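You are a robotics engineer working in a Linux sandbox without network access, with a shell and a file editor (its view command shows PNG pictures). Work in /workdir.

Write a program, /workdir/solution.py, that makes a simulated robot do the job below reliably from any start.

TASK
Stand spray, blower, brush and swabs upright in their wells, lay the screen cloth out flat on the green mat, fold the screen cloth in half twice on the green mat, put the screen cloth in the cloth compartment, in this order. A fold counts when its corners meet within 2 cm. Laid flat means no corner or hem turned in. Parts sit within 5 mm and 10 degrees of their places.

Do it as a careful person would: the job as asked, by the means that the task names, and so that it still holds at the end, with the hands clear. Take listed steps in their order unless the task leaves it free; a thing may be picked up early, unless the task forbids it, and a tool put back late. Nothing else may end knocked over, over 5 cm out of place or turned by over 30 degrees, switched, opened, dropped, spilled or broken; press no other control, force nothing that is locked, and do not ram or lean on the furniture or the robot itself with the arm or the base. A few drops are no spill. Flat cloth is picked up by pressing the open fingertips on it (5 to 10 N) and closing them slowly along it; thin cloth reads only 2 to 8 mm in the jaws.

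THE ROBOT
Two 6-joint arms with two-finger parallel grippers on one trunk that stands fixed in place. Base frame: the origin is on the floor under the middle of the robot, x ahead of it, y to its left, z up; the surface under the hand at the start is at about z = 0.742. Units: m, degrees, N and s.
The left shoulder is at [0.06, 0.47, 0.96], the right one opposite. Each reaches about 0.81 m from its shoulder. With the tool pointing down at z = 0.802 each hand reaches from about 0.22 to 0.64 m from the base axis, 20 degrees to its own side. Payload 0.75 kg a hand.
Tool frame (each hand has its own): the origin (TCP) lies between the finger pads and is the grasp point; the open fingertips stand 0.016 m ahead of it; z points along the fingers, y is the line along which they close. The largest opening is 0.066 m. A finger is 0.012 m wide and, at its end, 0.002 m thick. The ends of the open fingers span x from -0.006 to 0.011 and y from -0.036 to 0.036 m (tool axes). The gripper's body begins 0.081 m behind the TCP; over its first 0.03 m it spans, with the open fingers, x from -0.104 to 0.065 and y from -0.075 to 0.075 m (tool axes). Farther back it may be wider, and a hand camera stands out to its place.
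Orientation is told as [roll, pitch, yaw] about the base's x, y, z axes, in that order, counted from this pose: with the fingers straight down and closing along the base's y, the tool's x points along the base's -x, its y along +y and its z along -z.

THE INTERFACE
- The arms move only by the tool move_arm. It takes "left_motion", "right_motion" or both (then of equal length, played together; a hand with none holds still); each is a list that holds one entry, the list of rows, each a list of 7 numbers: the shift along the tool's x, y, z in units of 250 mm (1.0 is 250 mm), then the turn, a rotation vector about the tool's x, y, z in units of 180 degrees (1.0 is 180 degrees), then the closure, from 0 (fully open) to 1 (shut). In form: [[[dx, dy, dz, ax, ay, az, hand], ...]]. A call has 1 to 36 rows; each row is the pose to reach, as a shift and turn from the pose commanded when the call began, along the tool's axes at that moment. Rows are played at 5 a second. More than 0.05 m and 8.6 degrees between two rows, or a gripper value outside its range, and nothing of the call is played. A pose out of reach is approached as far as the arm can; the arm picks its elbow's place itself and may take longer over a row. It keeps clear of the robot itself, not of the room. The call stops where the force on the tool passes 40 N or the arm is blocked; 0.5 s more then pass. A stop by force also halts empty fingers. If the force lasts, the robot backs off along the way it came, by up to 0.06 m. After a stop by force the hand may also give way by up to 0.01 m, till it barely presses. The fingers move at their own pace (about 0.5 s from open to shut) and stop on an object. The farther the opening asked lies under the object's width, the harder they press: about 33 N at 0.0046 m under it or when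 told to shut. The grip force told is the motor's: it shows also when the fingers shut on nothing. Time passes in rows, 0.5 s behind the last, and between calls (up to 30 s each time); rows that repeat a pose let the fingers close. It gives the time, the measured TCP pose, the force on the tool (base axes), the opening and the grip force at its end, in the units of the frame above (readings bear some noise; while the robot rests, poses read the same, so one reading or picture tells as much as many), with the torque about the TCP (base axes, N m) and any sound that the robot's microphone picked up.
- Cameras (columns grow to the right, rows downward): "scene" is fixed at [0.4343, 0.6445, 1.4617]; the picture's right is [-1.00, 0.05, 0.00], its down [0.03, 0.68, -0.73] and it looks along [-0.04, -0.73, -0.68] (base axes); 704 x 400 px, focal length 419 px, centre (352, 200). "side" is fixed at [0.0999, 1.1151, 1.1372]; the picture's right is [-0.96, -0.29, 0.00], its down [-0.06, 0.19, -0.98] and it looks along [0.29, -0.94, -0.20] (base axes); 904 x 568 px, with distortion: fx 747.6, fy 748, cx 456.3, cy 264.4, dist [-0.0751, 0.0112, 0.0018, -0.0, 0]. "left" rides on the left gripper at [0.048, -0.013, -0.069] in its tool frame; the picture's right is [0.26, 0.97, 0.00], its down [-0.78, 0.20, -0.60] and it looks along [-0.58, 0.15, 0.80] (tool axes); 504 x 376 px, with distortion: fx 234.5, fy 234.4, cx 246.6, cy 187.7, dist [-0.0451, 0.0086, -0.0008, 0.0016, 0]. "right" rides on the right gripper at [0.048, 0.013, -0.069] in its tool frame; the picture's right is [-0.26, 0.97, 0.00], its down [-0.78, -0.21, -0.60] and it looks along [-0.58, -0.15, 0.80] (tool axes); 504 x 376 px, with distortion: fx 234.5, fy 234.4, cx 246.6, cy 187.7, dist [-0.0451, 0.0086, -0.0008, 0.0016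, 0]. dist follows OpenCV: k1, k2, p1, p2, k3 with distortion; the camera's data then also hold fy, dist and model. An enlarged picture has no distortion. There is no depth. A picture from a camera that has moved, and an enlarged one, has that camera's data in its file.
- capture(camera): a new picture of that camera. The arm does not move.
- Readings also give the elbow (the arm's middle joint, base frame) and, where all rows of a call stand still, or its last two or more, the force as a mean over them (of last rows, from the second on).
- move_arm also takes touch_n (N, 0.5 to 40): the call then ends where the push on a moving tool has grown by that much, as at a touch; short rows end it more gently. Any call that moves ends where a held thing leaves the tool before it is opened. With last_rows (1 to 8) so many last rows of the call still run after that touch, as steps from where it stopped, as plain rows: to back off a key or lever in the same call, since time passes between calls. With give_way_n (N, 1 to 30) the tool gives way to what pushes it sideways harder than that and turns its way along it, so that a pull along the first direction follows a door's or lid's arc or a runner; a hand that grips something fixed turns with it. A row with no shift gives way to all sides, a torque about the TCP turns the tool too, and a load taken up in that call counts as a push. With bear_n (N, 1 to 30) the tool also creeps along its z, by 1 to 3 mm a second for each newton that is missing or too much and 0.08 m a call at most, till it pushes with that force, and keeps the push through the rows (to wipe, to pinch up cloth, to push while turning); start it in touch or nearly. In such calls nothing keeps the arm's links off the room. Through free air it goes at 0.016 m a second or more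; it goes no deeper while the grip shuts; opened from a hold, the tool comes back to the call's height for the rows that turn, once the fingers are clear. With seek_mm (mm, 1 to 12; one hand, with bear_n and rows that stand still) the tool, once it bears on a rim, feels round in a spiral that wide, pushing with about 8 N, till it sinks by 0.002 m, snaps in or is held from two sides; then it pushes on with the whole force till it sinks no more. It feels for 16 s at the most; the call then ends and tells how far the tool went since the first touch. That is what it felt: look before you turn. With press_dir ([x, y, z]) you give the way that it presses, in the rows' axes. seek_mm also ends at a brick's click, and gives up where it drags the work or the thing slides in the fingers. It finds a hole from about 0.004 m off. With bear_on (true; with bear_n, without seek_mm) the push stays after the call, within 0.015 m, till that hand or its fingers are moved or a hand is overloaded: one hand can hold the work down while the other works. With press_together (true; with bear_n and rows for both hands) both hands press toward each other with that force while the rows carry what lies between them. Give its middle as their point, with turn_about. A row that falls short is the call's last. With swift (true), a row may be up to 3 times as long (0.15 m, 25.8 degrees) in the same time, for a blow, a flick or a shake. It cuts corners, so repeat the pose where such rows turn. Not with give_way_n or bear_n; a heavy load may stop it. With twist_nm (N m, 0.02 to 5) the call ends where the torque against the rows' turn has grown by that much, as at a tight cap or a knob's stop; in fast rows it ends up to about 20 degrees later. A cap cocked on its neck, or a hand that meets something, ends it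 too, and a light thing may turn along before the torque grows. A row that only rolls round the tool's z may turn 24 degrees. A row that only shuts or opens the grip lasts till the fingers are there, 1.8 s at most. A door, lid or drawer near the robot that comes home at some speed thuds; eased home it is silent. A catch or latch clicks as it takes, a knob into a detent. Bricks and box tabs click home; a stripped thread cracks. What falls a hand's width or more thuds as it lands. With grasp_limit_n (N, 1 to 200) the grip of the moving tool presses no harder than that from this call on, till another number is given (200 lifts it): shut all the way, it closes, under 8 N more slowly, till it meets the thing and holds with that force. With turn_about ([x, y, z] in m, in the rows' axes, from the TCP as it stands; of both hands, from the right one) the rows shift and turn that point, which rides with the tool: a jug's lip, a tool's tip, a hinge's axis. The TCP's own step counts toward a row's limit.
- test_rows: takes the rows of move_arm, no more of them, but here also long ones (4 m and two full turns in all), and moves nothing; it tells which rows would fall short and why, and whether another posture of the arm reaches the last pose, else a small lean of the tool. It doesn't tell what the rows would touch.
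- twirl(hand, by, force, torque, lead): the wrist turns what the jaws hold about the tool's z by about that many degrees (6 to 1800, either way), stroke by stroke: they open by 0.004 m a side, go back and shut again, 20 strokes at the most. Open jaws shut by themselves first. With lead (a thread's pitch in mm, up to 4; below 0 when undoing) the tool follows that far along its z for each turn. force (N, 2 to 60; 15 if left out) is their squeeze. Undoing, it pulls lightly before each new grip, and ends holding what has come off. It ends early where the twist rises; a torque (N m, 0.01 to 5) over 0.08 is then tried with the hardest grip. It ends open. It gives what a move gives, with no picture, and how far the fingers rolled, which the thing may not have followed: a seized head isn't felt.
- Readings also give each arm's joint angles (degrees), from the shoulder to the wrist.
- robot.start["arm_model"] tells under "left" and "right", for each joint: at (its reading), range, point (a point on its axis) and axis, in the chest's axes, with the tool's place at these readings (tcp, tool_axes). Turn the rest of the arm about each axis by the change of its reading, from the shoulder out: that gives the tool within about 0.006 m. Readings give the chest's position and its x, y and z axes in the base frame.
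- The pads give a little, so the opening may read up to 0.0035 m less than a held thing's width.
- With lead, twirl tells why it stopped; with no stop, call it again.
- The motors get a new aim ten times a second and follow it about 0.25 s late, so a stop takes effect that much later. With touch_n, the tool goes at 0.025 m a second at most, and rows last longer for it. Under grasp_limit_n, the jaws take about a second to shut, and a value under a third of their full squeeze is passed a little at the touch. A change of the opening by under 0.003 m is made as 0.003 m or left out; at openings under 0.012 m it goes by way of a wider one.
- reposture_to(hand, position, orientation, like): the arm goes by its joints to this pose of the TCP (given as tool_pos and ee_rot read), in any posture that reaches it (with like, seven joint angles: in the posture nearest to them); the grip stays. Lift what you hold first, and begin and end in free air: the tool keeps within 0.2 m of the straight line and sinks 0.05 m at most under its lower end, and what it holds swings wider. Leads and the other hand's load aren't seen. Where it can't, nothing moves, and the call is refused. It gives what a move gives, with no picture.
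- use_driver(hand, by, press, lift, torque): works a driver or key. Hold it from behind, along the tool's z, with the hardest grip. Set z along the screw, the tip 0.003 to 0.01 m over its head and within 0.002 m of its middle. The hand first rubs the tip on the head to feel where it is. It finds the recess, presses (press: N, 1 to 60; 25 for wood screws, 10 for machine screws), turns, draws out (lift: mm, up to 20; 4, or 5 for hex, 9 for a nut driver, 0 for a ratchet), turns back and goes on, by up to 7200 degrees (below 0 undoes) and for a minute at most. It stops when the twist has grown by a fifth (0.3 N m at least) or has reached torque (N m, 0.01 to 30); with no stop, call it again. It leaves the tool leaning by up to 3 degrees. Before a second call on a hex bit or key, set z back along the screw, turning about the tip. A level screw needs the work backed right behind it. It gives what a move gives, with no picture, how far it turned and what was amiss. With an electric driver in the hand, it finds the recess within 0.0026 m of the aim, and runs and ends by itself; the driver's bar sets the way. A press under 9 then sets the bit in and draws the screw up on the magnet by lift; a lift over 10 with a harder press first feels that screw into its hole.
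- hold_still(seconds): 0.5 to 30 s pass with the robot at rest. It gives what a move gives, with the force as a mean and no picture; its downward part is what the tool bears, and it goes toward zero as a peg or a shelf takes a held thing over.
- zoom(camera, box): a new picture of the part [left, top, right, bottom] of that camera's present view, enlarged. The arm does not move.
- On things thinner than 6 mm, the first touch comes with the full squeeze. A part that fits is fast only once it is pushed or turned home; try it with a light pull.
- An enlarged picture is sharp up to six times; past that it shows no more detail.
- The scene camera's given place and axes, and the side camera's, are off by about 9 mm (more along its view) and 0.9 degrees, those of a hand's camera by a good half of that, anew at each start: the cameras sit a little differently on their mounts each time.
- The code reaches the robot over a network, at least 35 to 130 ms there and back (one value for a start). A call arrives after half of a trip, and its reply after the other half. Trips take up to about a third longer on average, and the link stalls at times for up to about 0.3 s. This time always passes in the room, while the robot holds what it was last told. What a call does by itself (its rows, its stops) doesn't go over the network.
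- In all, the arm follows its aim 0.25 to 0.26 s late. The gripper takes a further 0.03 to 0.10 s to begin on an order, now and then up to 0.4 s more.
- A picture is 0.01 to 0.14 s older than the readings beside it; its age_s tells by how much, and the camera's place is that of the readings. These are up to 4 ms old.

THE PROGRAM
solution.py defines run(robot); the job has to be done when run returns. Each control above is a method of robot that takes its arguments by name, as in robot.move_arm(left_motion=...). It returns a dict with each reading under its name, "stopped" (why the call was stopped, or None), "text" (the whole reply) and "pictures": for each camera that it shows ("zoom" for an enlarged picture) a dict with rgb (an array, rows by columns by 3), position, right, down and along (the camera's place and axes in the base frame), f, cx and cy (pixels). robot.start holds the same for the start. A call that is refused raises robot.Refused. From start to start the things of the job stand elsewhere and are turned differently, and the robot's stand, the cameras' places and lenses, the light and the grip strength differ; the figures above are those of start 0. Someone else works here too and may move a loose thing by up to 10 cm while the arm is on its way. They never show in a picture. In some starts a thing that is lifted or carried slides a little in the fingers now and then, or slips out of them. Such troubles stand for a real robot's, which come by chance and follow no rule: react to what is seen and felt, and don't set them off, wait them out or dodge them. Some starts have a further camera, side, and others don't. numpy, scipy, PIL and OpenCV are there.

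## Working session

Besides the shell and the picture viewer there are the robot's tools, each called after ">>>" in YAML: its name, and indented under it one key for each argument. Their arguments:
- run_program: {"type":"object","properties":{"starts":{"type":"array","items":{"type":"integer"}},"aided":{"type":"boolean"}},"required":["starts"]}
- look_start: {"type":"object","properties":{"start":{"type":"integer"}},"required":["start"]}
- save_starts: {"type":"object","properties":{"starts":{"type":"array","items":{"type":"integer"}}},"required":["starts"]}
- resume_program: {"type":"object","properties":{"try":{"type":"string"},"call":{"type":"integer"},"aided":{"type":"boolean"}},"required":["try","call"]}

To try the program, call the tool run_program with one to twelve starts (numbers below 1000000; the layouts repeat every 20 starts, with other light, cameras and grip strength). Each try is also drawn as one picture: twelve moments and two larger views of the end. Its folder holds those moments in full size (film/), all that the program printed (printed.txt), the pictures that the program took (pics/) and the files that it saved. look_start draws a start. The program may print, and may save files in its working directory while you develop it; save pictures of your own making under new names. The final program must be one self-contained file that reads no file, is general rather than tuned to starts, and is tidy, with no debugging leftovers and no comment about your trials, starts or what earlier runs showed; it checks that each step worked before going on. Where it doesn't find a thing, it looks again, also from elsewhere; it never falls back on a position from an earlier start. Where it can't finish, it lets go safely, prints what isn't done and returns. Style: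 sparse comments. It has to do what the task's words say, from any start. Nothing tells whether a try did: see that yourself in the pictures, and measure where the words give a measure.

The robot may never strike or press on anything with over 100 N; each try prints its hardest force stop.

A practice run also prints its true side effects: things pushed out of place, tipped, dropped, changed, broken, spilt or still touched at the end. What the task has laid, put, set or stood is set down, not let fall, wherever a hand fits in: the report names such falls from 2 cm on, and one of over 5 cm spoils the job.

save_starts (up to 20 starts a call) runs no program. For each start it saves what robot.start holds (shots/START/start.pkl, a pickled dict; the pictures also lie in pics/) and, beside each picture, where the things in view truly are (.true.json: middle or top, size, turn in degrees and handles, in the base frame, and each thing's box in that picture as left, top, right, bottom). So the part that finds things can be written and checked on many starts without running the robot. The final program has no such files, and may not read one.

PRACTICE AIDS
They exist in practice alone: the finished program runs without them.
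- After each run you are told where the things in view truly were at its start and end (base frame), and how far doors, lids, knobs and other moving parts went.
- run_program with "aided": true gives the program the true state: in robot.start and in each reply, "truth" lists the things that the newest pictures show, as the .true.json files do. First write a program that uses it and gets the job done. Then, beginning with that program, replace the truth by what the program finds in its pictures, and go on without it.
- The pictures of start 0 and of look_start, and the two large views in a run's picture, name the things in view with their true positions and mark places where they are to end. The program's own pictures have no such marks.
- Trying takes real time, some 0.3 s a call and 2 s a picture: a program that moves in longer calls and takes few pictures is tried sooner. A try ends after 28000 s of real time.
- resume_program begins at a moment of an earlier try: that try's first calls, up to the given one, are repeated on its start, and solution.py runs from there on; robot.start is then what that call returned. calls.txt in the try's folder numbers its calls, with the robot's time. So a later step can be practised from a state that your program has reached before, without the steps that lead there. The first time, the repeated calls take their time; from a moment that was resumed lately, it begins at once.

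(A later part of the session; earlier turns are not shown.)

```bash
cd /workdir; head -12 runs/035_start23/log.txt | cut -c1-220 | grep -v ^find; for n in 21 22 24 26 28; do echo == $n; grep -E 'LOST|stopped|_in |seated' runs/035_start$n/log.txt | sed -E 's/foot \[[^]]*\] axis \[[^]]*\]//; s/gap.*//' | cut -c1-150; done; grep -A6 '_held' runs/035_start28/log.txt | grep home | head -15
```

```text
CHECKPOINT cal call 49 time 69.4
case [ 0.422 -0.455] -0.8673715297651228 0.7636786199288367 0.7521533
plan spray (np.float64(0.01784006534070065), 'left', np.float64(0.054000000000000006)) [0.59  0.404 0.805] 26.0 [array([0.59 , 0.404, 0.95 ]), array([ 0.421, -0.061,  0.953]), array([ 0.421, -0.061,  0.82 ])]
n01_hover spray c 56 t 85.3 w 77 foot [589.3 404.4 740.1] axis [0. 0.] r 0.85  true [0.587, 0.405, 0.799] 0 gap [0.0659, 0.0659]
   [57] move_arm stopped: stopped in row 8 (left hand): the force on the tool passed its limit at 40 N (the readings are from after the stop); the commanded pose is now the measured one
LOST spray ['  File "solution.py", line 1401, in bring', '    shift = self.take(item, side, grip, opening)', '  File "solution.py", line 1352, in take', '    raise Lost']
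== 21
n09_in spray c 89 t 138.9 w 137  r None off well [-0.2  0.3 -2.9] true [0.522, -0.428, 0.823] 1 
n13_in spray c 101 t 152.2 w 148  r None off well [ -0.7  -0.9 -22.8] true [0.522, -0.429, 0.803] 0 
n14_seated spray c 105 t 157.2 w 152  r 0.75 off well [0.4 2.5 5.1] true [0.522, -0.429, 0.803] 0 
n23_in blower c 143 t 220.6 w 204  r None off well [  1.   -1.9 -24. ] true [0.523, -0.487, 0.807] 1 
n24_seated blower c 147 t 225.1 w 208  r 0.88 off well [1.  0.5 3.8] true [0.523, -0.487, 0.806] 0 
n33_in brush c 182 t 282.8 w 251  r None off well [ -0.1  -1.6 -23.6] true [0.522, -0.539, 0.8] 1 
n34_seated brush c 186 t 288.5 w 255  r 0.8 off well [ 0.1  3.4 -0.5] true [0.522, -0.538, 0.799] 0 
n43_in swabs c 223 t 349.0 w 309  r None off well [ -0.3  -0.6 -22.4] true [0.522, -0.582, 0.788] 1 
n44_seated swabs c 227 t 353.9 w 313  r 0.59 off well [-0.   0.7  4.3] true [0.522, -0.581, 0.788] 0 
== 22
n09_in spray c 89 t 144.4 w 117  r None off well [  0.2   0.8 -23. ] true [0.521, -0.38, 0.803] 0 
n10_seated spray c 93 t 149.5 w 120  r 0.76 off well [0.7 1.1 3.8] true [0.521, -0.38, 0.803] 0 
n19_in blower c 129 t 213.0 w 170  r None off well [  1.7   0.3 -23.9] true [0.523, -0.437, 0.807] 0 
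n20_seated blower c 133 t 217.8 w 174  r 0.85 off well [1.5 0.1 3. ] true [0.523, -0.437, 0.806] 0 
n29_in brush c 172 t 284.9 w 221  r None off well [  0.4   0.4 -22.7] true [0.522, -0.488, 0.799] 1 
n30_seated brush c 176 t 289.8 w 224  r 0.84 off well [ 0.8  4.4 -4.8] true [0.521, -0.488, 0.799] 0 
n39_in swabs c 210 t 349.5 w 268  r None off well [  0.6  -0.7 -23.3] true [0.522, -0.534, 0.788] 1 
n40_seated swabs c 214 t 354.4 w 272  r 0.59 off well [ 0.5 -1.   3.3] true [0.522, -0.533, 0.788] 0 
== 24
n09_in spray c 106 t 169.6 w 146  r None off well [ -1.1   0.5 -23.3] true [0.519, -0.379, 0.803] 0 
n10_seated spray c 110 t 174.9 w 151  r 0.67 off well [-0.8  1.1  3. ] true [0.52, -0.379, 0.803] 0 
n19_in blower c 147 t 239.2 w 219  r None off well [  2.3   0.4 -23.8] true [0.522, -0.436, 0.807] 0 
n20_seated blower c 151 t 244.5 w 225  r 0.92 off well [1.2 0.9 1.9] true [0.522, -0.436, 0.806] 0 
n29_in brush c 191 t 309.7 w 274  r None off well [ 1.   0.2 -2.3] true [0.52, -0.492, 0.823] 5 
n33_in brush c 203 t 323.2 w 286  r None off well [-1.   0.5 -1.5] true [0.518, -0.491, 0.823] 5 
n37_in brush c 215 t 336.7 w 300  r None off well [ 0.8  0.6 -1.6] true [0.52, -0.491, 0.823] 4 
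n38_in brush c 216 t 347.5 w 310  r None off well [ -0.6 -10.1  -2.8] true [0.518, -0.502, 0.823] 1 
n42_in brush c 228 t 361.1 w 323  r None off well [ 2.7 -1.6 -1.6] true [0.521, -0.492, 0.823] 3 
n46_in brush c 240 t 374.6 w 335  r None off well [ 0.3 -0.6 -1.2] true [0.519, -0.491, 0.823] 5 
n50_in brush c 252 t 388.5 w 347  r None off well [-0.5 -1.1 -1.2] true [0.517, -0.493, 0.823] 6 
n51_in brush c 253 t 399.3 w 357  r None off well [ 3.9 -9.8 -6.5] true [0.521, -0.505, 0.819] 17 
n52_in brush c 254 t 401.5 w 359  r None off well [  0.2  -7.9 -15.5] true [0.518, -0.503, 0.81] 17 
n53_seated brush c 258 t 407.1 w 363  r 0.78 off well [-0.1  5.1 -6.9] true [0.516, -0.49, 0.799] 0 
n62_in swabs c 305 t 484.9 w 432  r None off well [ -0.1  -0.5 -24.4] true [0.516, -0.534, 0.789] 1 
n63_seated swabs c 309 t 490.9 w 437  r 0.66 off well [-1.7 -0.2  0.9] true [0.515, -0.534, 0.788] 0 
== 26
n09_in spray c 89 t 142.0 w 117  r None off well [  0.4   0.9 -23.8] true [0.521, -0.379, 0.803] 1 
n10_seated spray c 93 t 146.3 w 120  r 0.71 off well [0.2 0.4 1.1] true [0.521, -0.38, 0.803] 0 
n19_in blower c 129 t 208.8 w 170  r None off well [  1.5  -1.3 -23.8] true [0.521, -0.439, 0.807] 1 
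n20_seated blower c 133 t 213.4 w 174  r 0.89 off well [ 0.8 -0.6  0.5] true [0.522, -0.439, 0.806] 0 
n29_in brush c 166 t 268.0 w 228  r None off well [  0.1  -0.6 -24.5] true [0.52, -0.491, 0.8] 1 
n30_seated brush c 170 t 272.7 w 232  r 0.88 off well [ 1.5  4.4 -1.5] true [0.52, -0.49, 0.799] 0 
n39_in swabs c 208 t 338.3 w 282  r None off well [  0.   -0.8 -25.4] true [0.52, -0.535, 0.788] 1 
n40_seated swabs c 212 t 343.1 w 286  r 0.64 off well [-0.9 -0.9 -0.8] true [0.52, -0.534, 0.788] 0 
== 28
n09_in spray c 87 t 137.3 w 111  r None off well [ 1.2 -0.3 -3.3] true [0.523, -0.381, 0.823] 1 
n13_in spray c 99 t 150.6 w 122  r None off well [  1.    0.3 -15.2] true [0.523, -0.38, 0.811] 0 
n14_in spray c 100 t 152.8 w 124  r None off well [  2.   -0.  -23.7] true [0.523, -0.38, 0.803] 0 
n15_seated spray c 104 t 157.3 w 127  r 0.86 off well [ 1.3 -0.6  3.3] true [0.523, -0.381, 0.803] 0 
n24_in blower c 141 t 220.0 w 177  r None off well [  1.2   0.2 -24.8] true [0.523, -0.438, 0.807] 0 
n25_seated blower c 145 t 224.8 w 181  r 0.85 off well [ 0.9 -0.7  2.8] true [0.523, -0.438, 0.806] 0 
n34_in brush c 182 t 287.9 w 225  r None off well [ 1.3  1.7 -3.4] true [0.523, -0.491, 0.822] 1 
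n38_in brush c 194 t 301.3 w 237  r None off well [  1.6  -0.1 -16.5] true [0.522, -0.491, 0.809] 2 
n39_in brush c 195 t 303.4 w 239  r None off well [  2.1  -0.2 -26.4] true [0.523, -0.491, 0.8] 2 
n40_seated brush c 199 t 308.2 w 242  r 0.86 off well [ 1.   2.6 -1.7] true [0.523, -0.49, 0.799] 0 
n49_in swabs c 232 t 362.4 w 298  r None off well [  1.2   0.2 -24.3] true [0.523, -0.535, 0.79] 2 
n50_seated swabs c 236 t 367.4 w 302  r 0.64 off well [ 0.7 -1.   2.3] true [0.523, -0.534, 0.788] 0 
  home [-1.7  0.6 -1. ] [ 0.07 -0.15  0.47  0.11 -0.26 -0.18]
  home [-1.2  0.6  0.4] [ 0.05 -0.19  0.24  0.11  0.01 -0.19]
  home [-1.1 -1.1 -1.6] [-0.03  0.12  0.14 -0.2   0.07  0.29]
  home [-1.9 -1.2 -1.4] [-0.04  0.15  0.06 -0.14  0.42  0.26]
  home [ 1.3 -0.7  4. ] [-0.04 -0.25 -0.43 -0.2   0.57  0.01]
  home [-1.2  0.3 -0.4] [ 0.13 -0.22  0.47 -0.18 -0.37  0.28]
  home [-1.   0.1 -2.2] [-0.    0.11  0.28  0.1  -0.27 -0.06]
  home [-1.6 -0.3 -1.2] [-0.02  0.1   0.09  0.05  0.25 -0.04]
  home [-2.2 -0.4 -2.5] [-0.04  0.29  0.03  0.11  0.41 -0.07]
  home [1.4 0.6 1.3] [-0.02  0.11 -0.5   0.16  0.39 -0.17]
  home [-0.2 -0.8 -0. ] [-0.11  0.03 -0.05  0.01  0.15 -0.26]
  home [-0.  -0.6 -0.1] [-0.07  0.02 -0.01 -0.01  0.02 -0.1 ]
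  home [-0.6 -0.8 -1.2] [-0.09  0.04  0.21 -0.03 -0.21 -0.08]
  home [-1.2 -0.2 -0.8] [-0.01  0.02  0.14 -0.02  0.07  0.1 ]
  home [0.4 0.3 0.6] [ 0.05  0.08 -0.3  -0.05  0.35  0.21]
```

View /workdir/runs/035_start23/film.png

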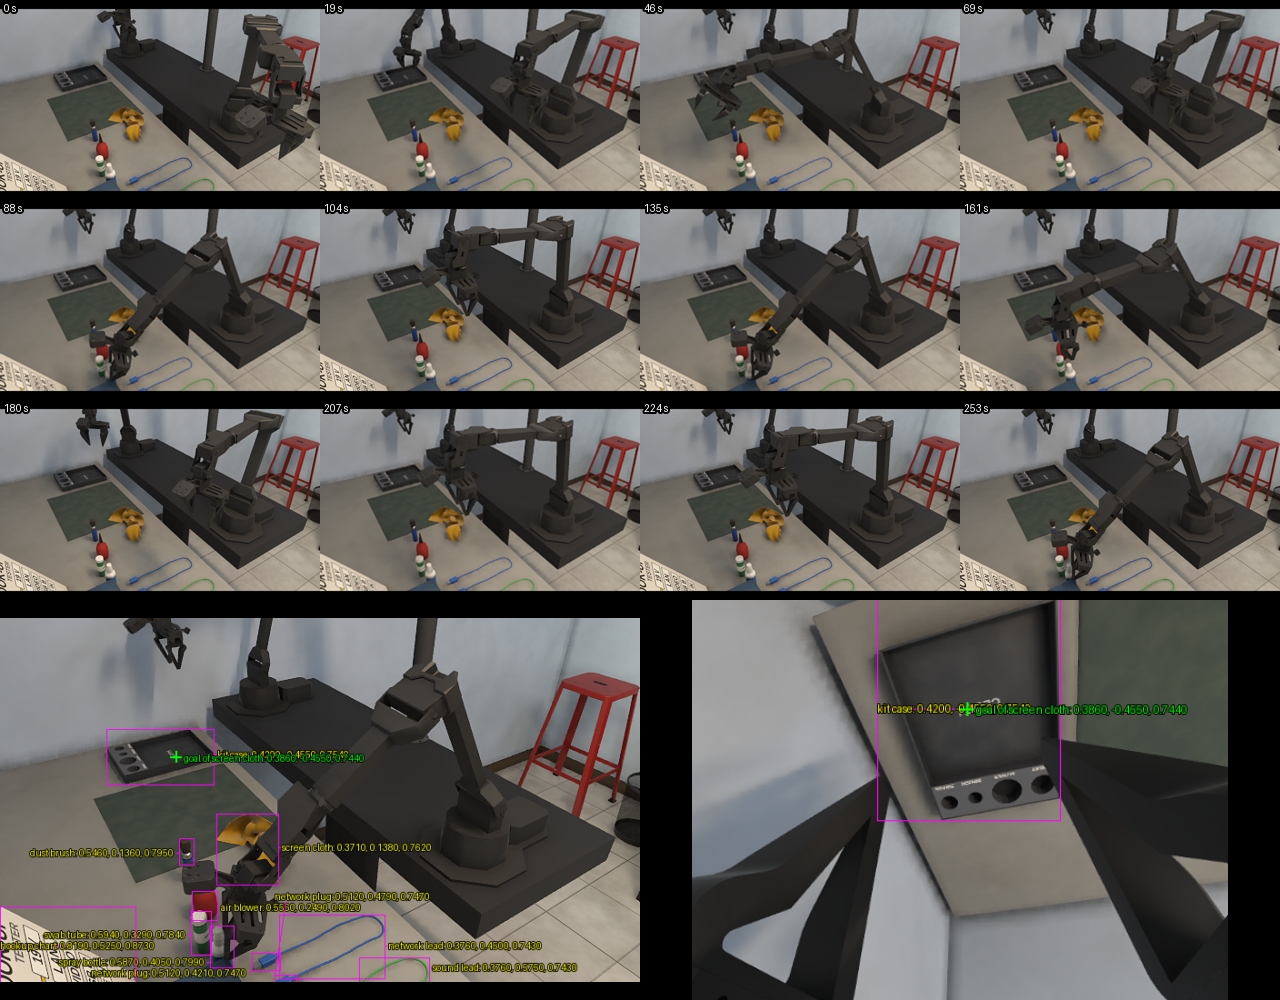

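```bash
cd /workdir && ls src dev && wc -l src/*.py && cat src/a_geometry.py src/b_arms.py
```

```text
dev:
__pycache__
base0.py
build.py
cal0.pkl
cal2.pkl
cal5.pkl
cal8.pkl
cam0.py
devtools.py
fit0.py
fit1.py
fit2.py
fit3.py
fit4.py
lib.py
mont.py
off.py
old_flatten.py
sheet.py
t1.py
t10.py
t11.py
t12.py
t13.py
t14.py
t15.py
t2.py
t3.py
t4.py
t5.py
t6.py
t7.py
t8.py
t9.py
x1.py
x10.py
x11.py
x12.py
x13.py
x14.py
x15.py
x16.py
x2.py
x3.py
x4.py
x5.py
x6.py
x7.py
x8.py
x9.py
xlib.py

src:
a_geometry.py
b_arms.py
c_calibration.py
d_items.py
e_sheet.py
f_wells.py
  200 src/a_geometry.py
  378 src/b_arms.py
  189 src/c_calibration.py
  276 src/d_items.py
  107 src/e_sheet.py
  356 src/f_wells.py
 1506 total
"""Packs a cleaning kit: four upright items into their wells, then the cloth, flattened and folded twice."""
import itertools

import cv2
import numpy as np
from scipy.ndimage import gaussian_filter, map_coordinates
from scipy.optimize import least_squares
from scipy.spatial import cKDTree
from scipy.spatial.transform import Rotation

HANDS = ("left", "right")
TABLE_Z = 0.740
MAT_Z = 0.742
UP = np.array([0.0, 0.0, 1.0])
POINTING_DOWN = np.diag([-1.0, 1.0, -1.0])
JAW = 0.066
TIP = 0.016


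class GiveUp(Exception):
    """A step could not be done."""


class Lost(Exception):
    """A thing is not where it should be, on the table or in a hand."""


# ---------------------------------------------------------------- geometry

def norm(v):
    return np.linalg.norm(v, axis=-1)


def unit(v):
    v = np.asarray(v, float)
    return v / np.maximum(norm(v), 1e-12)[..., None]


def rotation(vector):
    return cv2.Rodrigues(np.asarray(vector, float))[0]


def turn_between(a, b):
    """Rotation vector, in base axes, that takes orientation a to b."""
    return Rotation.from_matrix(b @ a.T).as_rotvec()


def yawed(degrees):
    return rotation(UP * np.radians(degrees))


def facing(heading, lean=0.0, spin=0.0):
    """Fingers down, rolled by spin, then leaning towards the heading."""
    return yawed(heading) @ rotation([0, -np.radians(lean), 0]) @ yawed(spin) @ POINTING_DOWN


def tilt_of(pose):
    """Rotation vector that takes fingers pointing down to those of the pose."""
    axis = np.cross(-UP, pose[1][:, 2])
    return unit(axis) * np.arctan2(norm(axis), -pose[1][2, 2])


def lean_of(pose):
    return np.degrees(norm(tilt_of(pose)))


def raised(pose, height):
    return pose[0] + height * UP, pose[1]


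def tip_of(pose):
    return pose[0] + TIP * pose[1][:, 2]


def bearing(v):
    return np.degrees(np.arctan2(v[1], v[0]))


def towards(degrees):
    return np.array([np.cos(np.radians(degrees)), np.sin(np.radians(degrees))])


def wrap(degrees, period=360.0):
    return (degrees + period / 2) % period - period / 2


def at(xy, z):
    return np.array([xy[0], xy[1], z], float)


def left_of(v):
    return np.stack([-v[..., 1], v[..., 0]], -1)


def blobs(mask, least=1):
    """Connected parts of a mask, largest first."""
    count, labels, stats, _ = cv2.connectedComponentsWithStats(mask.astype(np.uint8))
    order = 1 + np.argsort(-stats[1:, cv2.CC_STAT_AREA])
    return [labels == k for k in order if stats[k, cv2.CC_STAT_AREA] >= least]


def morph(mask, operation, size):
    kernel = cv2.getStructuringElement(cv2.MORPH_ELLIPSE, (size, size))
    return cv2.morphologyEx(mask.astype(np.uint8), operation, kernel) > 0


def sample(image, pixels, outside=np.nan):
    where = np.moveaxis(np.asarray(pixels)[..., ::-1], -1, 0)
    return map_coordinates(image, where, order=1, cval=outside)


class View:
    """A picture and the pose of the camera that took it."""

    def __init__(self, picture):
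        self.rgb, self.cache = picture["rgb"], {}
        self.size = np.array(self.rgb.shape[1::-1])
        self.focal = np.array([picture["f"], picture.get("fy", picture["f"])])
        self.centre = np.array([picture["cx"], picture["cy"]]) - 0.5
        self.dist = np.asarray(picture.get("dist", np.zeros(5)), float)
        u, _, v = np.linalg.svd(np.array([picture["right"], picture["down"], picture["along"]]).T)
        self.told = (np.array(picture["position"], float), u @ v)
        self.position, self.axes = self.told

    def project(self, points, pose=None):
        position, axes = pose or (self.position, self.axes)
        c = (np.asarray(points) - position) @ axes
        depth = np.maximum(c[..., 2], 1e-4)
        x, y = c[..., 0] / depth, c[..., 1] / depth
        k1, k2, p1, p2, k3 = self.dist
        r = np.minimum(x * x + y * y, 3.0)
        s = 1 + r * (k1 + r * (k2 + r * k3))
        near = r < 3.0
        xd = x * s + near * (2 * p1 * x * y + p2 * (r + 2 * x * x))
        yd = y * s + near * (p1 * (r + 2 * y * y) + 2 * p2 * x * y)
        return np.stack([xd, yd], -1) * self.focal + self.centre

    def rays(self, pixels):
        pixels = np.asarray(pixels, float)
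        flat = ((pixels - self.centre) / self.focal).reshape(-1, 1, 2)
        flat = cv2.undistortPoints(flat, np.eye(3), self.dist).reshape(pixels.shape)
        return unit(np.concatenate([flat, np.ones(flat.shape[:-1] + (1,))], -1) @ self.axes.T)

    def on_plane(self, pixels, z):
        rays = self.rays(pixels)
        return self.position + rays * ((z - self.position[2]) / np.minimum(rays[..., 2:], -1e-3))

    def scale(self, point):
        """Pixels to the metre at this point."""
        return self.focal[0] / norm(point - self.position)

    def inside(self, pixels, margin=0):
        return np.all((pixels >= margin) & (pixels <= self.size - 1 - margin), -1)

    def shows(self, points):
        """Whether points are in the picture and not behind an arm or the camera's own fingers."""
        rays = unit(points - self.position)
        free = self.inside(self.project(points), 2)
        for centre, radius in self.balls:
            free &= rays @ (centre - self.position) < np.sqrt(max(norm(centre - self.position) ** 2 - radius ** 2, 0))
        if self.tool is not None:
            eye, rays = (self.position - self.tool[0]) @ self.tool[1], rays @ self.tool[1]
            depth = (points - self.tool[0]) @ self.tool[1][:, 2]
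            for back in np.linspace(0, 0.075, 22):
                p = eye + rays * ((TIP + 0.003 - back - eye[2]) / np.maximum(rays[..., 2:], 0.01))
                beyond = abs(p[..., 1]) - self.gap / 2
                free &= ((depth < p[..., 2]) | (abs(p[..., 0] - 0.001) > 0.009 + 0.2 * back)
                         | (beyond < -0.0015) | (beyond > 0.008 + 0.6 * back))
        return free

    def logs(self, blur):
        if blur not in self.cache:
            self.cache[blur] = cv2.split(np.log(cv2.GaussianBlur(self.rgb.astype(np.float32), (0, 0), blur) + 3))
        return self.cache[blur]

    def colours(self, blur=0.8):
        """Log brightness and the log ratios red/green and blue/green."""
        red, green, blue = self.logs(blur)
        return (red + green + blue) / 3, red - green, blue - green


class Raster:
    """A grid on a level plane, onto which views are warped. Rows run along x, columns along y."""

    def __init__(self, low, high, step):
        self.low, self.step = np.asarray(low, float), step
        self.shape = tuple(np.ceil((np.asarray(high) - self.low) / step).astype(int))
        self.xy = self.low + np.moveaxis(np.indices(self.shape), 0, -1) * step

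    def warp(self, view, image, z, outside=0):
        pixels = view.project(np.dstack([self.xy, np.full(self.shape, z)]))
        pixels = np.clip(pixels, -1e4, 1e4).astype(np.float32)
        return cv2.remap(image.astype(np.float32), pixels, None, cv2.INTER_LINEAR, borderValue=[outside] * 3)

    def cells(self, xy):
        """Points as (column, row), the order that OpenCV uses."""
        return ((np.asarray(xy)[..., :2] - self.low) / self.step)[..., ::-1]

    def points(self, cells):
        return self.low + np.asarray(cells, float)[..., ::-1] * self.step
# ---------------------------------------------------------------- arms

JOINTS = [0, 1, 3, 4, 5, 6]
# How far each joint trails its aim, by friction and by droop: a fixed part and a part per N m.
FRICTION = np.radians([[0.17, 0.50, 0.48, 0.17, 0.24, 0.20], [0, 0.10, 0, 0, 0, 0]])
DROOP = np.radians([[0, 0.25, 0, 0, 0, 0], [0, 0.17, 0.11, 0.7, 0.38, 0]])
# Error terms of an arm: joint zeros, sag per N m, stand shift, camera shift, camera turn.
ERROR_MEAN = np.r_[np.zeros(6), np.radians([0, 0.04, 0.13, 0, -0.3, 0]), np.zeros(9)]
ERROR_SPREAD = np.r_[np.radians([1, 1, 1, 3, 1.5, 3]), np.radians([0.01, 0.03, 0.05, 0.3, 0.2, 0.1]),
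                     [0.003] * 3, [0.005] * 3, np.radians([0.5] * 3)]


class Arm:
    """Kinematics of one arm, with the errors between its readings and its true pose."""

    def __init__(self, side, start):
        model = start["arm_model"][side]
        chest, chest_axes = np.array(start["chest position"]), np.array(start["chest axes"]).T
        self.side = side
        self.zero = np.radians(model["at"])[JOINTS]
        self.limits = np.radians(model["range"])[JOINTS]
        self.pivots = chest + np.array(model["point"])[JOINTS] @ chest_axes.T
        self.hinges = unit(np.array(model["axis"])[JOINTS] @ chest_axes.T)
        u, _, v = np.linalg.svd(chest_axes @ np.array(model["tool_axes"]).T)
        self.home = (chest + chest_axes @ model["tcp"], u @ v)
        self.shoulder = self.pivots[1]
        self.hand_length = norm(self.home[0] - self.pivots[4])
        self.links = norm(np.diff(self.pivots[[1, 2, 4]], axis=0))
        self.span = self.links.sum()
        upper, lower = unit(np.diff(self.pivots[[1, 2, 4]], axis=0))
        self.straight_elbow = self.zero[2] - np.arccos(upper @ lower)
        position, axes = View(start["pictures"][side]).told
        tcp = np.array(start[side + "_tool_pos"])
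        self.mount = (self.home[1].T @ (position - tcp), self.home[1].T @ axes)
        self.errors = ERROR_MEAN.copy()
        self.joints = self.zero.copy()
        self.read(start)
        self.wanted = self.joints.copy()
        self.aim = self.forward(self.joints)[:2]
        self.aim_known = False
        self.goal = self.pose
        self.closure = float(np.clip(1 - self.gap / JAW, 0, 1))

    def forward(self, joints):
        turn, shift, pivots, hinges = np.eye(3), np.zeros(3), [], []
        for pivot, hinge, angle in zip(self.pivots, self.hinges, joints - self.zero):
            pivots.append(turn @ pivot + shift)
            hinges.append(turn @ hinge)
            step = rotation(hinge * angle)
            shift = shift + turn @ (pivot - step @ pivot)
            turn = turn @ step
        return turn @ self.home[0] + shift, turn @ self.home[1], np.array(pivots), np.array(hinges)

    def inverse(self, position, axes, joints):
        stretch = position - self.hand_length * axes[:, 2] - self.shoulder
        position = position - unit(stretch) * max(0.0, norm(stretch) - self.span + 0.001)
        for _ in range(25):
            p, r, pivots, hinges = self.forward(joints)
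            miss = np.r_[position - p, turn_between(r, axes)]
            if norm(miss) < 2e-5:
                break
            jacobian = np.vstack([np.cross(hinges, p - pivots).T, hinges.T])
            step = np.linalg.solve(jacobian.T @ jacobian + 1e-5 * np.eye(6), jacobian.T @ miss)
            joints = joints + step * min(1.0, 0.3 / norm(step))
            joints[2] = max(joints[2], self.straight_elbow + 0.05)
        return joints

    def torques(self, joints):
        tcp, axes, pivots, hinges = self.forward(joints)
        centres = np.array([pivots[0], *((pivots[1:5] + pivots[2:6]) / 2), tcp - axes @ [0.01, 0, 0.095]])
        weights = -9.81 * np.outer([0, 0.8, 0.35, 0.4, 0.12, 0.55], UP)
        return np.array([np.cross(centres[j:] - pivots[j], weights[j:]).sum(0) @ hinges[j] for j in range(6)])

    def servo_aim(self, joints, way):
        """The joint aim that brings the arm to these joints when it moves this way (-1 to 1 for each)."""
        load = self.torques(joints)
        return joints - DROOP[0] - DROOP[1] * load + way * (FRICTION[0] + FRICTION[1] * abs(load))

    def true_pose(self, joints, errors=None, torques=None):
        errors = self.errors if errors is None else errors
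        torques = self.torques(joints) if torques is None else torques
        position, axes = self.forward(joints + errors[:6] + errors[6:12] * torques)[:2]
        return position + errors[12:15], axes

    def joints_for(self, pose, seed):
        """The joint readings at which the tool truly has this pose."""
        joints = self.inverse(pose[0] - self.errors[12:15], pose[1], seed + self.errors[:6]) - self.errors[:6]
        return joints - self.errors[6:12] * self.torques(joints)

    def camera(self, tool, errors=None):
        errors = self.errors if errors is None else errors
        return (tool[0] + tool[1] @ (self.mount[0] + errors[15:18]),
                tool[1] @ rotation(errors[18:21]) @ self.mount[1])

    def joints_of(self, view):
        axes = view.told[1] @ self.mount[1].T
        return self.inverse(view.told[0] - axes @ self.mount[0], axes, self.joints)

    def read(self, reply):
        axes = Rotation.from_euler("xyz", reply[self.side + "_ee_rot"], degrees=True).as_matrix() @ POINTING_DOWN
        rough = np.radians(reply[self.side + "_joint angles"])[JOINTS]
        self.joints = self.inverse(np.array(reply[self.side + "_tool_pos"]), axes, rough)
        self.gap = reply[self.side + "_finger_gap"]

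    @property
    def pose(self):
        return self.true_pose(self.joints)

    def outward(self, point):
        return bearing(np.asarray(point)[:2] - self.shoulder[:2])

    def can(self, pose):
        """Whether the pose is in reach, clear of the joints' ends and of a straight wrist."""
        position, axes = pose
        stretch = position - self.hand_length * axes[:, 2] - self.shoulder
        length, (upper, lower) = norm(stretch), self.links
        if not 0.19 < length < self.span - 0.014:
            return False
        rise = np.arcsin(stretch[2] / length)
        raised = rise + np.arccos((upper ** 2 + length ** 2 - lower ** 2) / (2 * upper * length))
        slope = rise - np.arccos((lower ** 2 + length ** 2 - upper ** 2) / (2 * lower * length))
        out = unit(at(stretch, 0))
        forearm = out * np.cos(slope) + UP * np.sin(slope)
        hinge = unit(np.cross(forearm, axes[:, 2]))
        return (raised > np.radians(11) and hinge @ np.cross(UP, out) > -0.5 and hinge @ axes[:, 1] > -0.93
                and np.cos(np.radians(119)) < forearm @ axes[:, 2] < np.cos(np.radians(20)))

    def reach(self, point, yaw=None, least=0, most=70, ahead=0.0):
        """The pose at a point that leans outward no more than it has to, or None."""
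        out = self.outward(point)
        for lean in np.arange(least, most + 0.1, 2):
            axes = facing(out, lean, 0 if yaw is None else yaw - out)
            if self.can((point - ahead * axes[:, 2], axes)):
                return point - ahead * axes[:, 2], axes
        return None

    def level(self, point, yaw):
        """The most upright pose that has both fingertips at the height of the point, or None."""
        for lean in sorted(range(-30, 41, 2), key=abs):
            axes = facing(yaw, lean)
            if self.can((point - TIP * axes[:, 2], axes)):
                return point - TIP * axes[:, 2], axes
        return None

    def bulk(self):
        """Balls, as (centre, radius), that enclose the arm and the hand."""
        tcp, axes = self.pose
        joints = self.forward(self.joints + self.errors[:6])[2][[1, 2, 4]]
        chain = np.vstack([self.shoulder - 0.1 * UP, joints, tcp - 0.12 * axes[:, 2]])
        balls = [(p, 0.07) for a, b in zip(chain, chain[1:]) for p in np.linspace(a, b, 6)]
        return balls + [(tcp + axes @ [x, 0, z], radius) for x, z, radius in (
            (-0.05, -0.13, 0.1), (0.02, -0.11, 0.09), (0.06, -0.075, 0.045), (0, -0.055, 0.03 + self.gap / 2),
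            (0, -0.025, 0.02 + self.gap / 2), (0, 0.003, 0.015 + self.gap / 2))]

    def above(self, pose, height):
        """A pose higher up with the same yaw."""
        return self.reach(pose[0] + height * UP, self.yaw(pose)) or (pose[0] + height * UP, pose[1])

    def yaw(self, pose):
        return bearing(-(rotation(-tilt_of(pose)) @ pose[1])[:, 0])

    def blend(self, a, b, part):
        """Orientation between two poses; the roll goes the way round that the wrist allows."""
        def split(pose):
            out = self.outward(pose[0])
            return np.r_[tilt_of(pose), out + wrap(self.yaw(pose) - out)]
        mixed = split(a) * (1 - part) + split(b) * part
        return rotation(mixed[:3]) @ facing(mixed[3])

    def line(self, start, end, count):
        return [(start[0] + (end[0] - start[0]) * k / count, self.blend(start, end, k / count))
                for k in range(1, count + 1)]

    def rows_needed(self, start, end, speed):
        path = [start] + self.line(start, end, 4)
        turn = sum(norm(turn_between(a[1], b[1])) for a, b in zip(path, path[1:]))
        return max(1, int(np.ceil(max(norm(end[0] - start[0]) / (speed / 5), np.degrees(turn) / 6.5))))


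class Rig:
    """The robot, moved and looked through in true coordinates."""

    def __init__(self, robot):
        self.robot = robot
        self.arms = {side: Arm(side, robot.start) for side in HANDS}
        self.scene = View(robot.start["pictures"]["scene"]).told
        self.reply = robot.start

    def take(self, reply):
        self.reply = reply
        for arm in self.arms.values():
            arm.read(reply)
        return reply

    def send(self, plans, **options):
        """Plays lists of (joint aims, closure). Gives the reason of a stop, or None."""
        rows = {side: [(*self.arms[side].forward(q)[:2], closure) for q, closure in plan]
                for side, plan in plans.items()}
        last = {side: self.arms[side].aim for side in plans}
        steps = []
        for row in zip(*rows.values()):
            row = dict(zip(rows, row))
            turns = {side: turn_between(last[side][1], row[side][1]) for side in row}
            longest = max(max(norm(row[s][0] - last[s][0]) / 0.049, norm(turns[s]) / 0.147) for s in row)
            parts = 1 + int(longest / (3 if options.get("swift") else 1))
            for part in np.arange(1, parts + 1) / parts:
                steps.append({s: (last[s][0] + (row[s][0] - last[s][0]) * part,
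                                  rotation(turns[s] * part) @ last[s][1], row[s][2]) for s in row})
            last = row
        for chunk in np.array_split(np.arange(len(steps)), -(-len(steps) // 36)):
            motions = {}
            for side in plans:
                origin, axes = self.arms[side].aim
                motions[side + "_motion"] = [[
                    [*map(float, axes.T @ (p - origin) / 0.25), *map(float, axes.T @ turn_between(axes, r) / np.pi),
                     float(np.clip(closure, 0, 1))] for p, r, closure in (steps[k][side] for k in chunk)]]
            stopped = self.take(self.robot.move_arm(**motions, **options))["stopped"]
            for side in plans:
                arm = self.arms[side]
                arm.aim, arm.closure = steps[chunk[-1]][side][:2], steps[chunk[-1]][side][2]
                if stopped:
                    arm.aim, arm.goal, arm.wanted = arm.forward(arm.joints)[:2], arm.pose, arm.joints
                    arm.aim_known = False
            if stopped:
                return stopped
        return None

    def follow(self, paths, closures=None, relax=True, **options):
        """Follows equally long lists of true poses, leading each joint by its friction."""
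        plans = {}
        for side, path in paths.items():
            arm = self.arms[side]
            joints, ways = [arm.wanted], [np.zeros(6)]
            for pose in path:
                joints.append(arm.joints_for(pose, joints[-1]))
                ways.append(np.clip(ways[-1] + (joints[-1] - joints[-2]) / np.radians(0.3), -1, 1))
            shut = np.broadcast_to((closures or {}).get(side, arm.closure), len(path))
            plans[side] = [(arm.servo_aim(q, way), c) for q, way, c in zip(joints[1:], ways[1:], shut)]
            if relax:
                plans[side] += [plans[side][-1]] * 2 + [(arm.servo_aim(joints[-1], 0), shut[-1])]
            arm.goal, arm.wanted = path[-1], joints[-1]
        return self.send(plans, **options)

    def move(self, speed=0.17, closures=None, relax=True, **routes):
        """Goes in straight lines through a pose, or a list of poses, for each hand given."""
        routes = {side: route if isinstance(route, list) else [route] for side, route in routes.items()}
        paths = {side: [self.arms[side].goal] for side in routes}
        for side in routes:
            arm = self.arms[side]
            if not arm.aim_known and arm.goal[0][2] > TABLE_Z + 0.04:
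                self.synchronise(side)
        for leg in zip(*routes.values()):
            count = max(self.arms[side].rows_needed(paths[side][-1], end, speed) for side, end in zip(routes, leg))
            for side, end in zip(routes, leg):
                paths[side] += self.arms[side].line(paths[side][-1], end, count)
        stopped = self.follow({side: path[1:] for side, path in paths.items()}, closures, relax)
        for side in routes:
            arm = self.arms[side]
            if abs(arm.wanted - arm.joints).max() > np.radians(2.5) or norm(arm.pose[0] - arm.goal[0]) > 0.009:
                arm.aim_known = False
        return stopped

    def settle(self, *sides, within=0.0012):
        """Nudges the joints until the tools are at their goals."""
        extra = {side: np.zeros(6) for side in sides}
        for side in sides:
            if not self.arms[side].aim_known and self.arms[side].goal[0][2] > TABLE_Z + 0.04:
                self.synchronise(side)
        for _ in range(4):
            plans = {}
            for side in sides:
                arm = self.arms[side]
                miss = arm.wanted - arm.joints
                if norm(arm.pose[0] - arm.goal[0]) > within or norm(miss) > np.radians(1.0):
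                    extra[side] = np.where(extra[side] * miss > 0, extra[side], 0) + 0.7 * miss.clip(-0.02, 0.02)
                    push = arm.servo_aim(arm.wanted + extra[side], 0.9 * np.tanh(miss / np.radians(0.04)))
                    plans[side] = [(push, arm.closure)] * 3 + [(arm.servo_aim(arm.wanted, 0), arm.closure)]
            if not plans or self.send(plans):
                return

    def home_in(self, side, poses):
        """Goes through poses that lie close together, adding at each what the joints fell short by before."""
        arm, way, extra = self.arms[side], np.zeros(6), np.zeros(6)
        for pose in poses:
            joints = arm.joints_for(pose, arm.wanted)
            way = np.clip(way + (joints - arm.wanted) / np.radians(0.3), -1, 1)
            arm.goal, arm.wanted = pose, joints
            if self.send({side: [(arm.servo_aim(joints + extra, way), arm.closure)] * 2}):
                raise Lost
            extra += 0.7 * (joints - arm.joints).clip(-0.01, 0.01)
            log("  home", ((arm.pose[0] - pose[0]) * 1000).round(1), np.degrees(arm.joints - joints).round(2))

    def synchronise(self, side):
        """Makes the controller's aim known again; only in free air."""
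        arm = self.arms[side]
        position, axes = arm.forward(arm.servo_aim(arm.wanted, 0))[:2]
        angles = Rotation.from_matrix(axes @ POINTING_DOWN).as_euler("xyz", degrees=True)
        like = np.zeros(7)
        like[JOINTS] = np.degrees(arm.wanted)
        try:
            self.take(self.robot.reposture_to(hand=side, position=position.tolist(), orientation=angles.tolist(),
                                              like=like.tolist()))
            arm.aim, arm.aim_known = (position, axes), True
        except self.robot.Refused:
            pass

    def jaws(self, openings, rows=2, **options):
        """Sets the opening, in metres, of each hand given."""
        plans = {}
        for side, opening in openings.items():
            arm = self.arms[side]
            still = arm.inverse(*arm.aim, arm.wanted)
            plans[side] = [(still, closure) for closure in np.linspace(arm.closure, 1 - opening / JAW, rows + 1)[1:]]
        return self.send(plans, **options)

    def press(self, side, force, opening=None, rows=3, way=-UP, **options):
        """Bears with a force, straight down unless told otherwise, and may close the fingers meanwhile."""
        arm = self.arms[side]
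        opening = JAW * (1 - arm.closure) if opening is None else opening
        aim = arm.aim
        stopped = self.jaws({side: opening}, rows, bear_n=force, press_dir=(way @ aim[1]).tolist(), **options)
        if not stopped:
            arm.aim = (aim[0] + way * (way @ (arm.forward(arm.joints)[0] - aim[0])), aim[1])
        arm.goal, arm.wanted, arm.aim_known = arm.pose, arm.joints, False
        return stopped

    def look(self, camera, box=None):
        if box is None:
            view = View(self.robot.capture(camera=camera)["pictures"][camera])
        else:
            view = View(self.robot.zoom(camera=camera, box=[int(v) for v in box])["pictures"]["zoom"])
        view.camera, view.tool = camera, None
        view.balls = [ball for side in HANDS if side != camera for ball in self.arms[side].bulk()]
        if camera == "scene":
            view.position, view.axes = self.scene
        else:
            arm = self.arms[camera]
            view.joints, view.gap = arm.joints_of(view), arm.gap
            view.tool = arm.true_pose(view.joints)
            view.position, view.axes = arm.camera(view.tool)
        return view

    def look_at(self, camera, points, margin=1.15):
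        """An enlarged picture that takes in these points."""
        frame = View(self.robot.start["pictures"][camera])
        pose = self.scene if camera == "scene" else self.arms[camera].camera(self.arms[camera].pose)
        pixels = np.clip(frame.project(points, pose), 0, frame.size)
        low, high = pixels.min(0), pixels.max(0)
        half = frame.size / 2 * np.clip(((high - low) * margin / frame.size).max(), 1 / 6, 1)
        middle = np.clip((low + high) / 2, half, frame.size - half)
        if half[0] > 0.45 * frame.size[0]:
            return self.look(camera)
        return self.look(camera, np.round(np.r_[middle - half, middle + half]))

    def lift(self, *sides, height=0.87):
        """Raises those hands straight up that are lower than this."""
        low = {side: self.arms[side].goal for side in sides if self.arms[side].goal[0][2] < height - 0.01}
        if low:
            self.move(relax=False, **{side: [(pose[0] + 0.03 * UP, pose[1]), self.arms[side].above(pose, max(height - pose[0][2], 0.03))]
                                      for side, pose in low.items()})

    def vantage(self, side, target, distance):
        """A pose from which the hand's camera sees the target between the open fingers."""
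        arm = self.arms[side]
        for lean in range(0, 62, 3):
            axes = facing(arm.outward(target), lean)
            pose = (target - axes @ (arm.mount[0] + distance * unit([-0.42, 0, 1])), axes)
            if arm.can(pose):
                return pose
        return self.parked(side)

    def parked(self, side):
        arm = self.arms[side]
        out = 12.0 if side == "left" else 0.0
        return at(arm.shoulder[:2] + 0.27 * towards(out), 1.03), facing(out)

    def park(self, *sides):
        self.move(speed=0.22, **{side: self.parked(side) for side in sides or HANDS})
```

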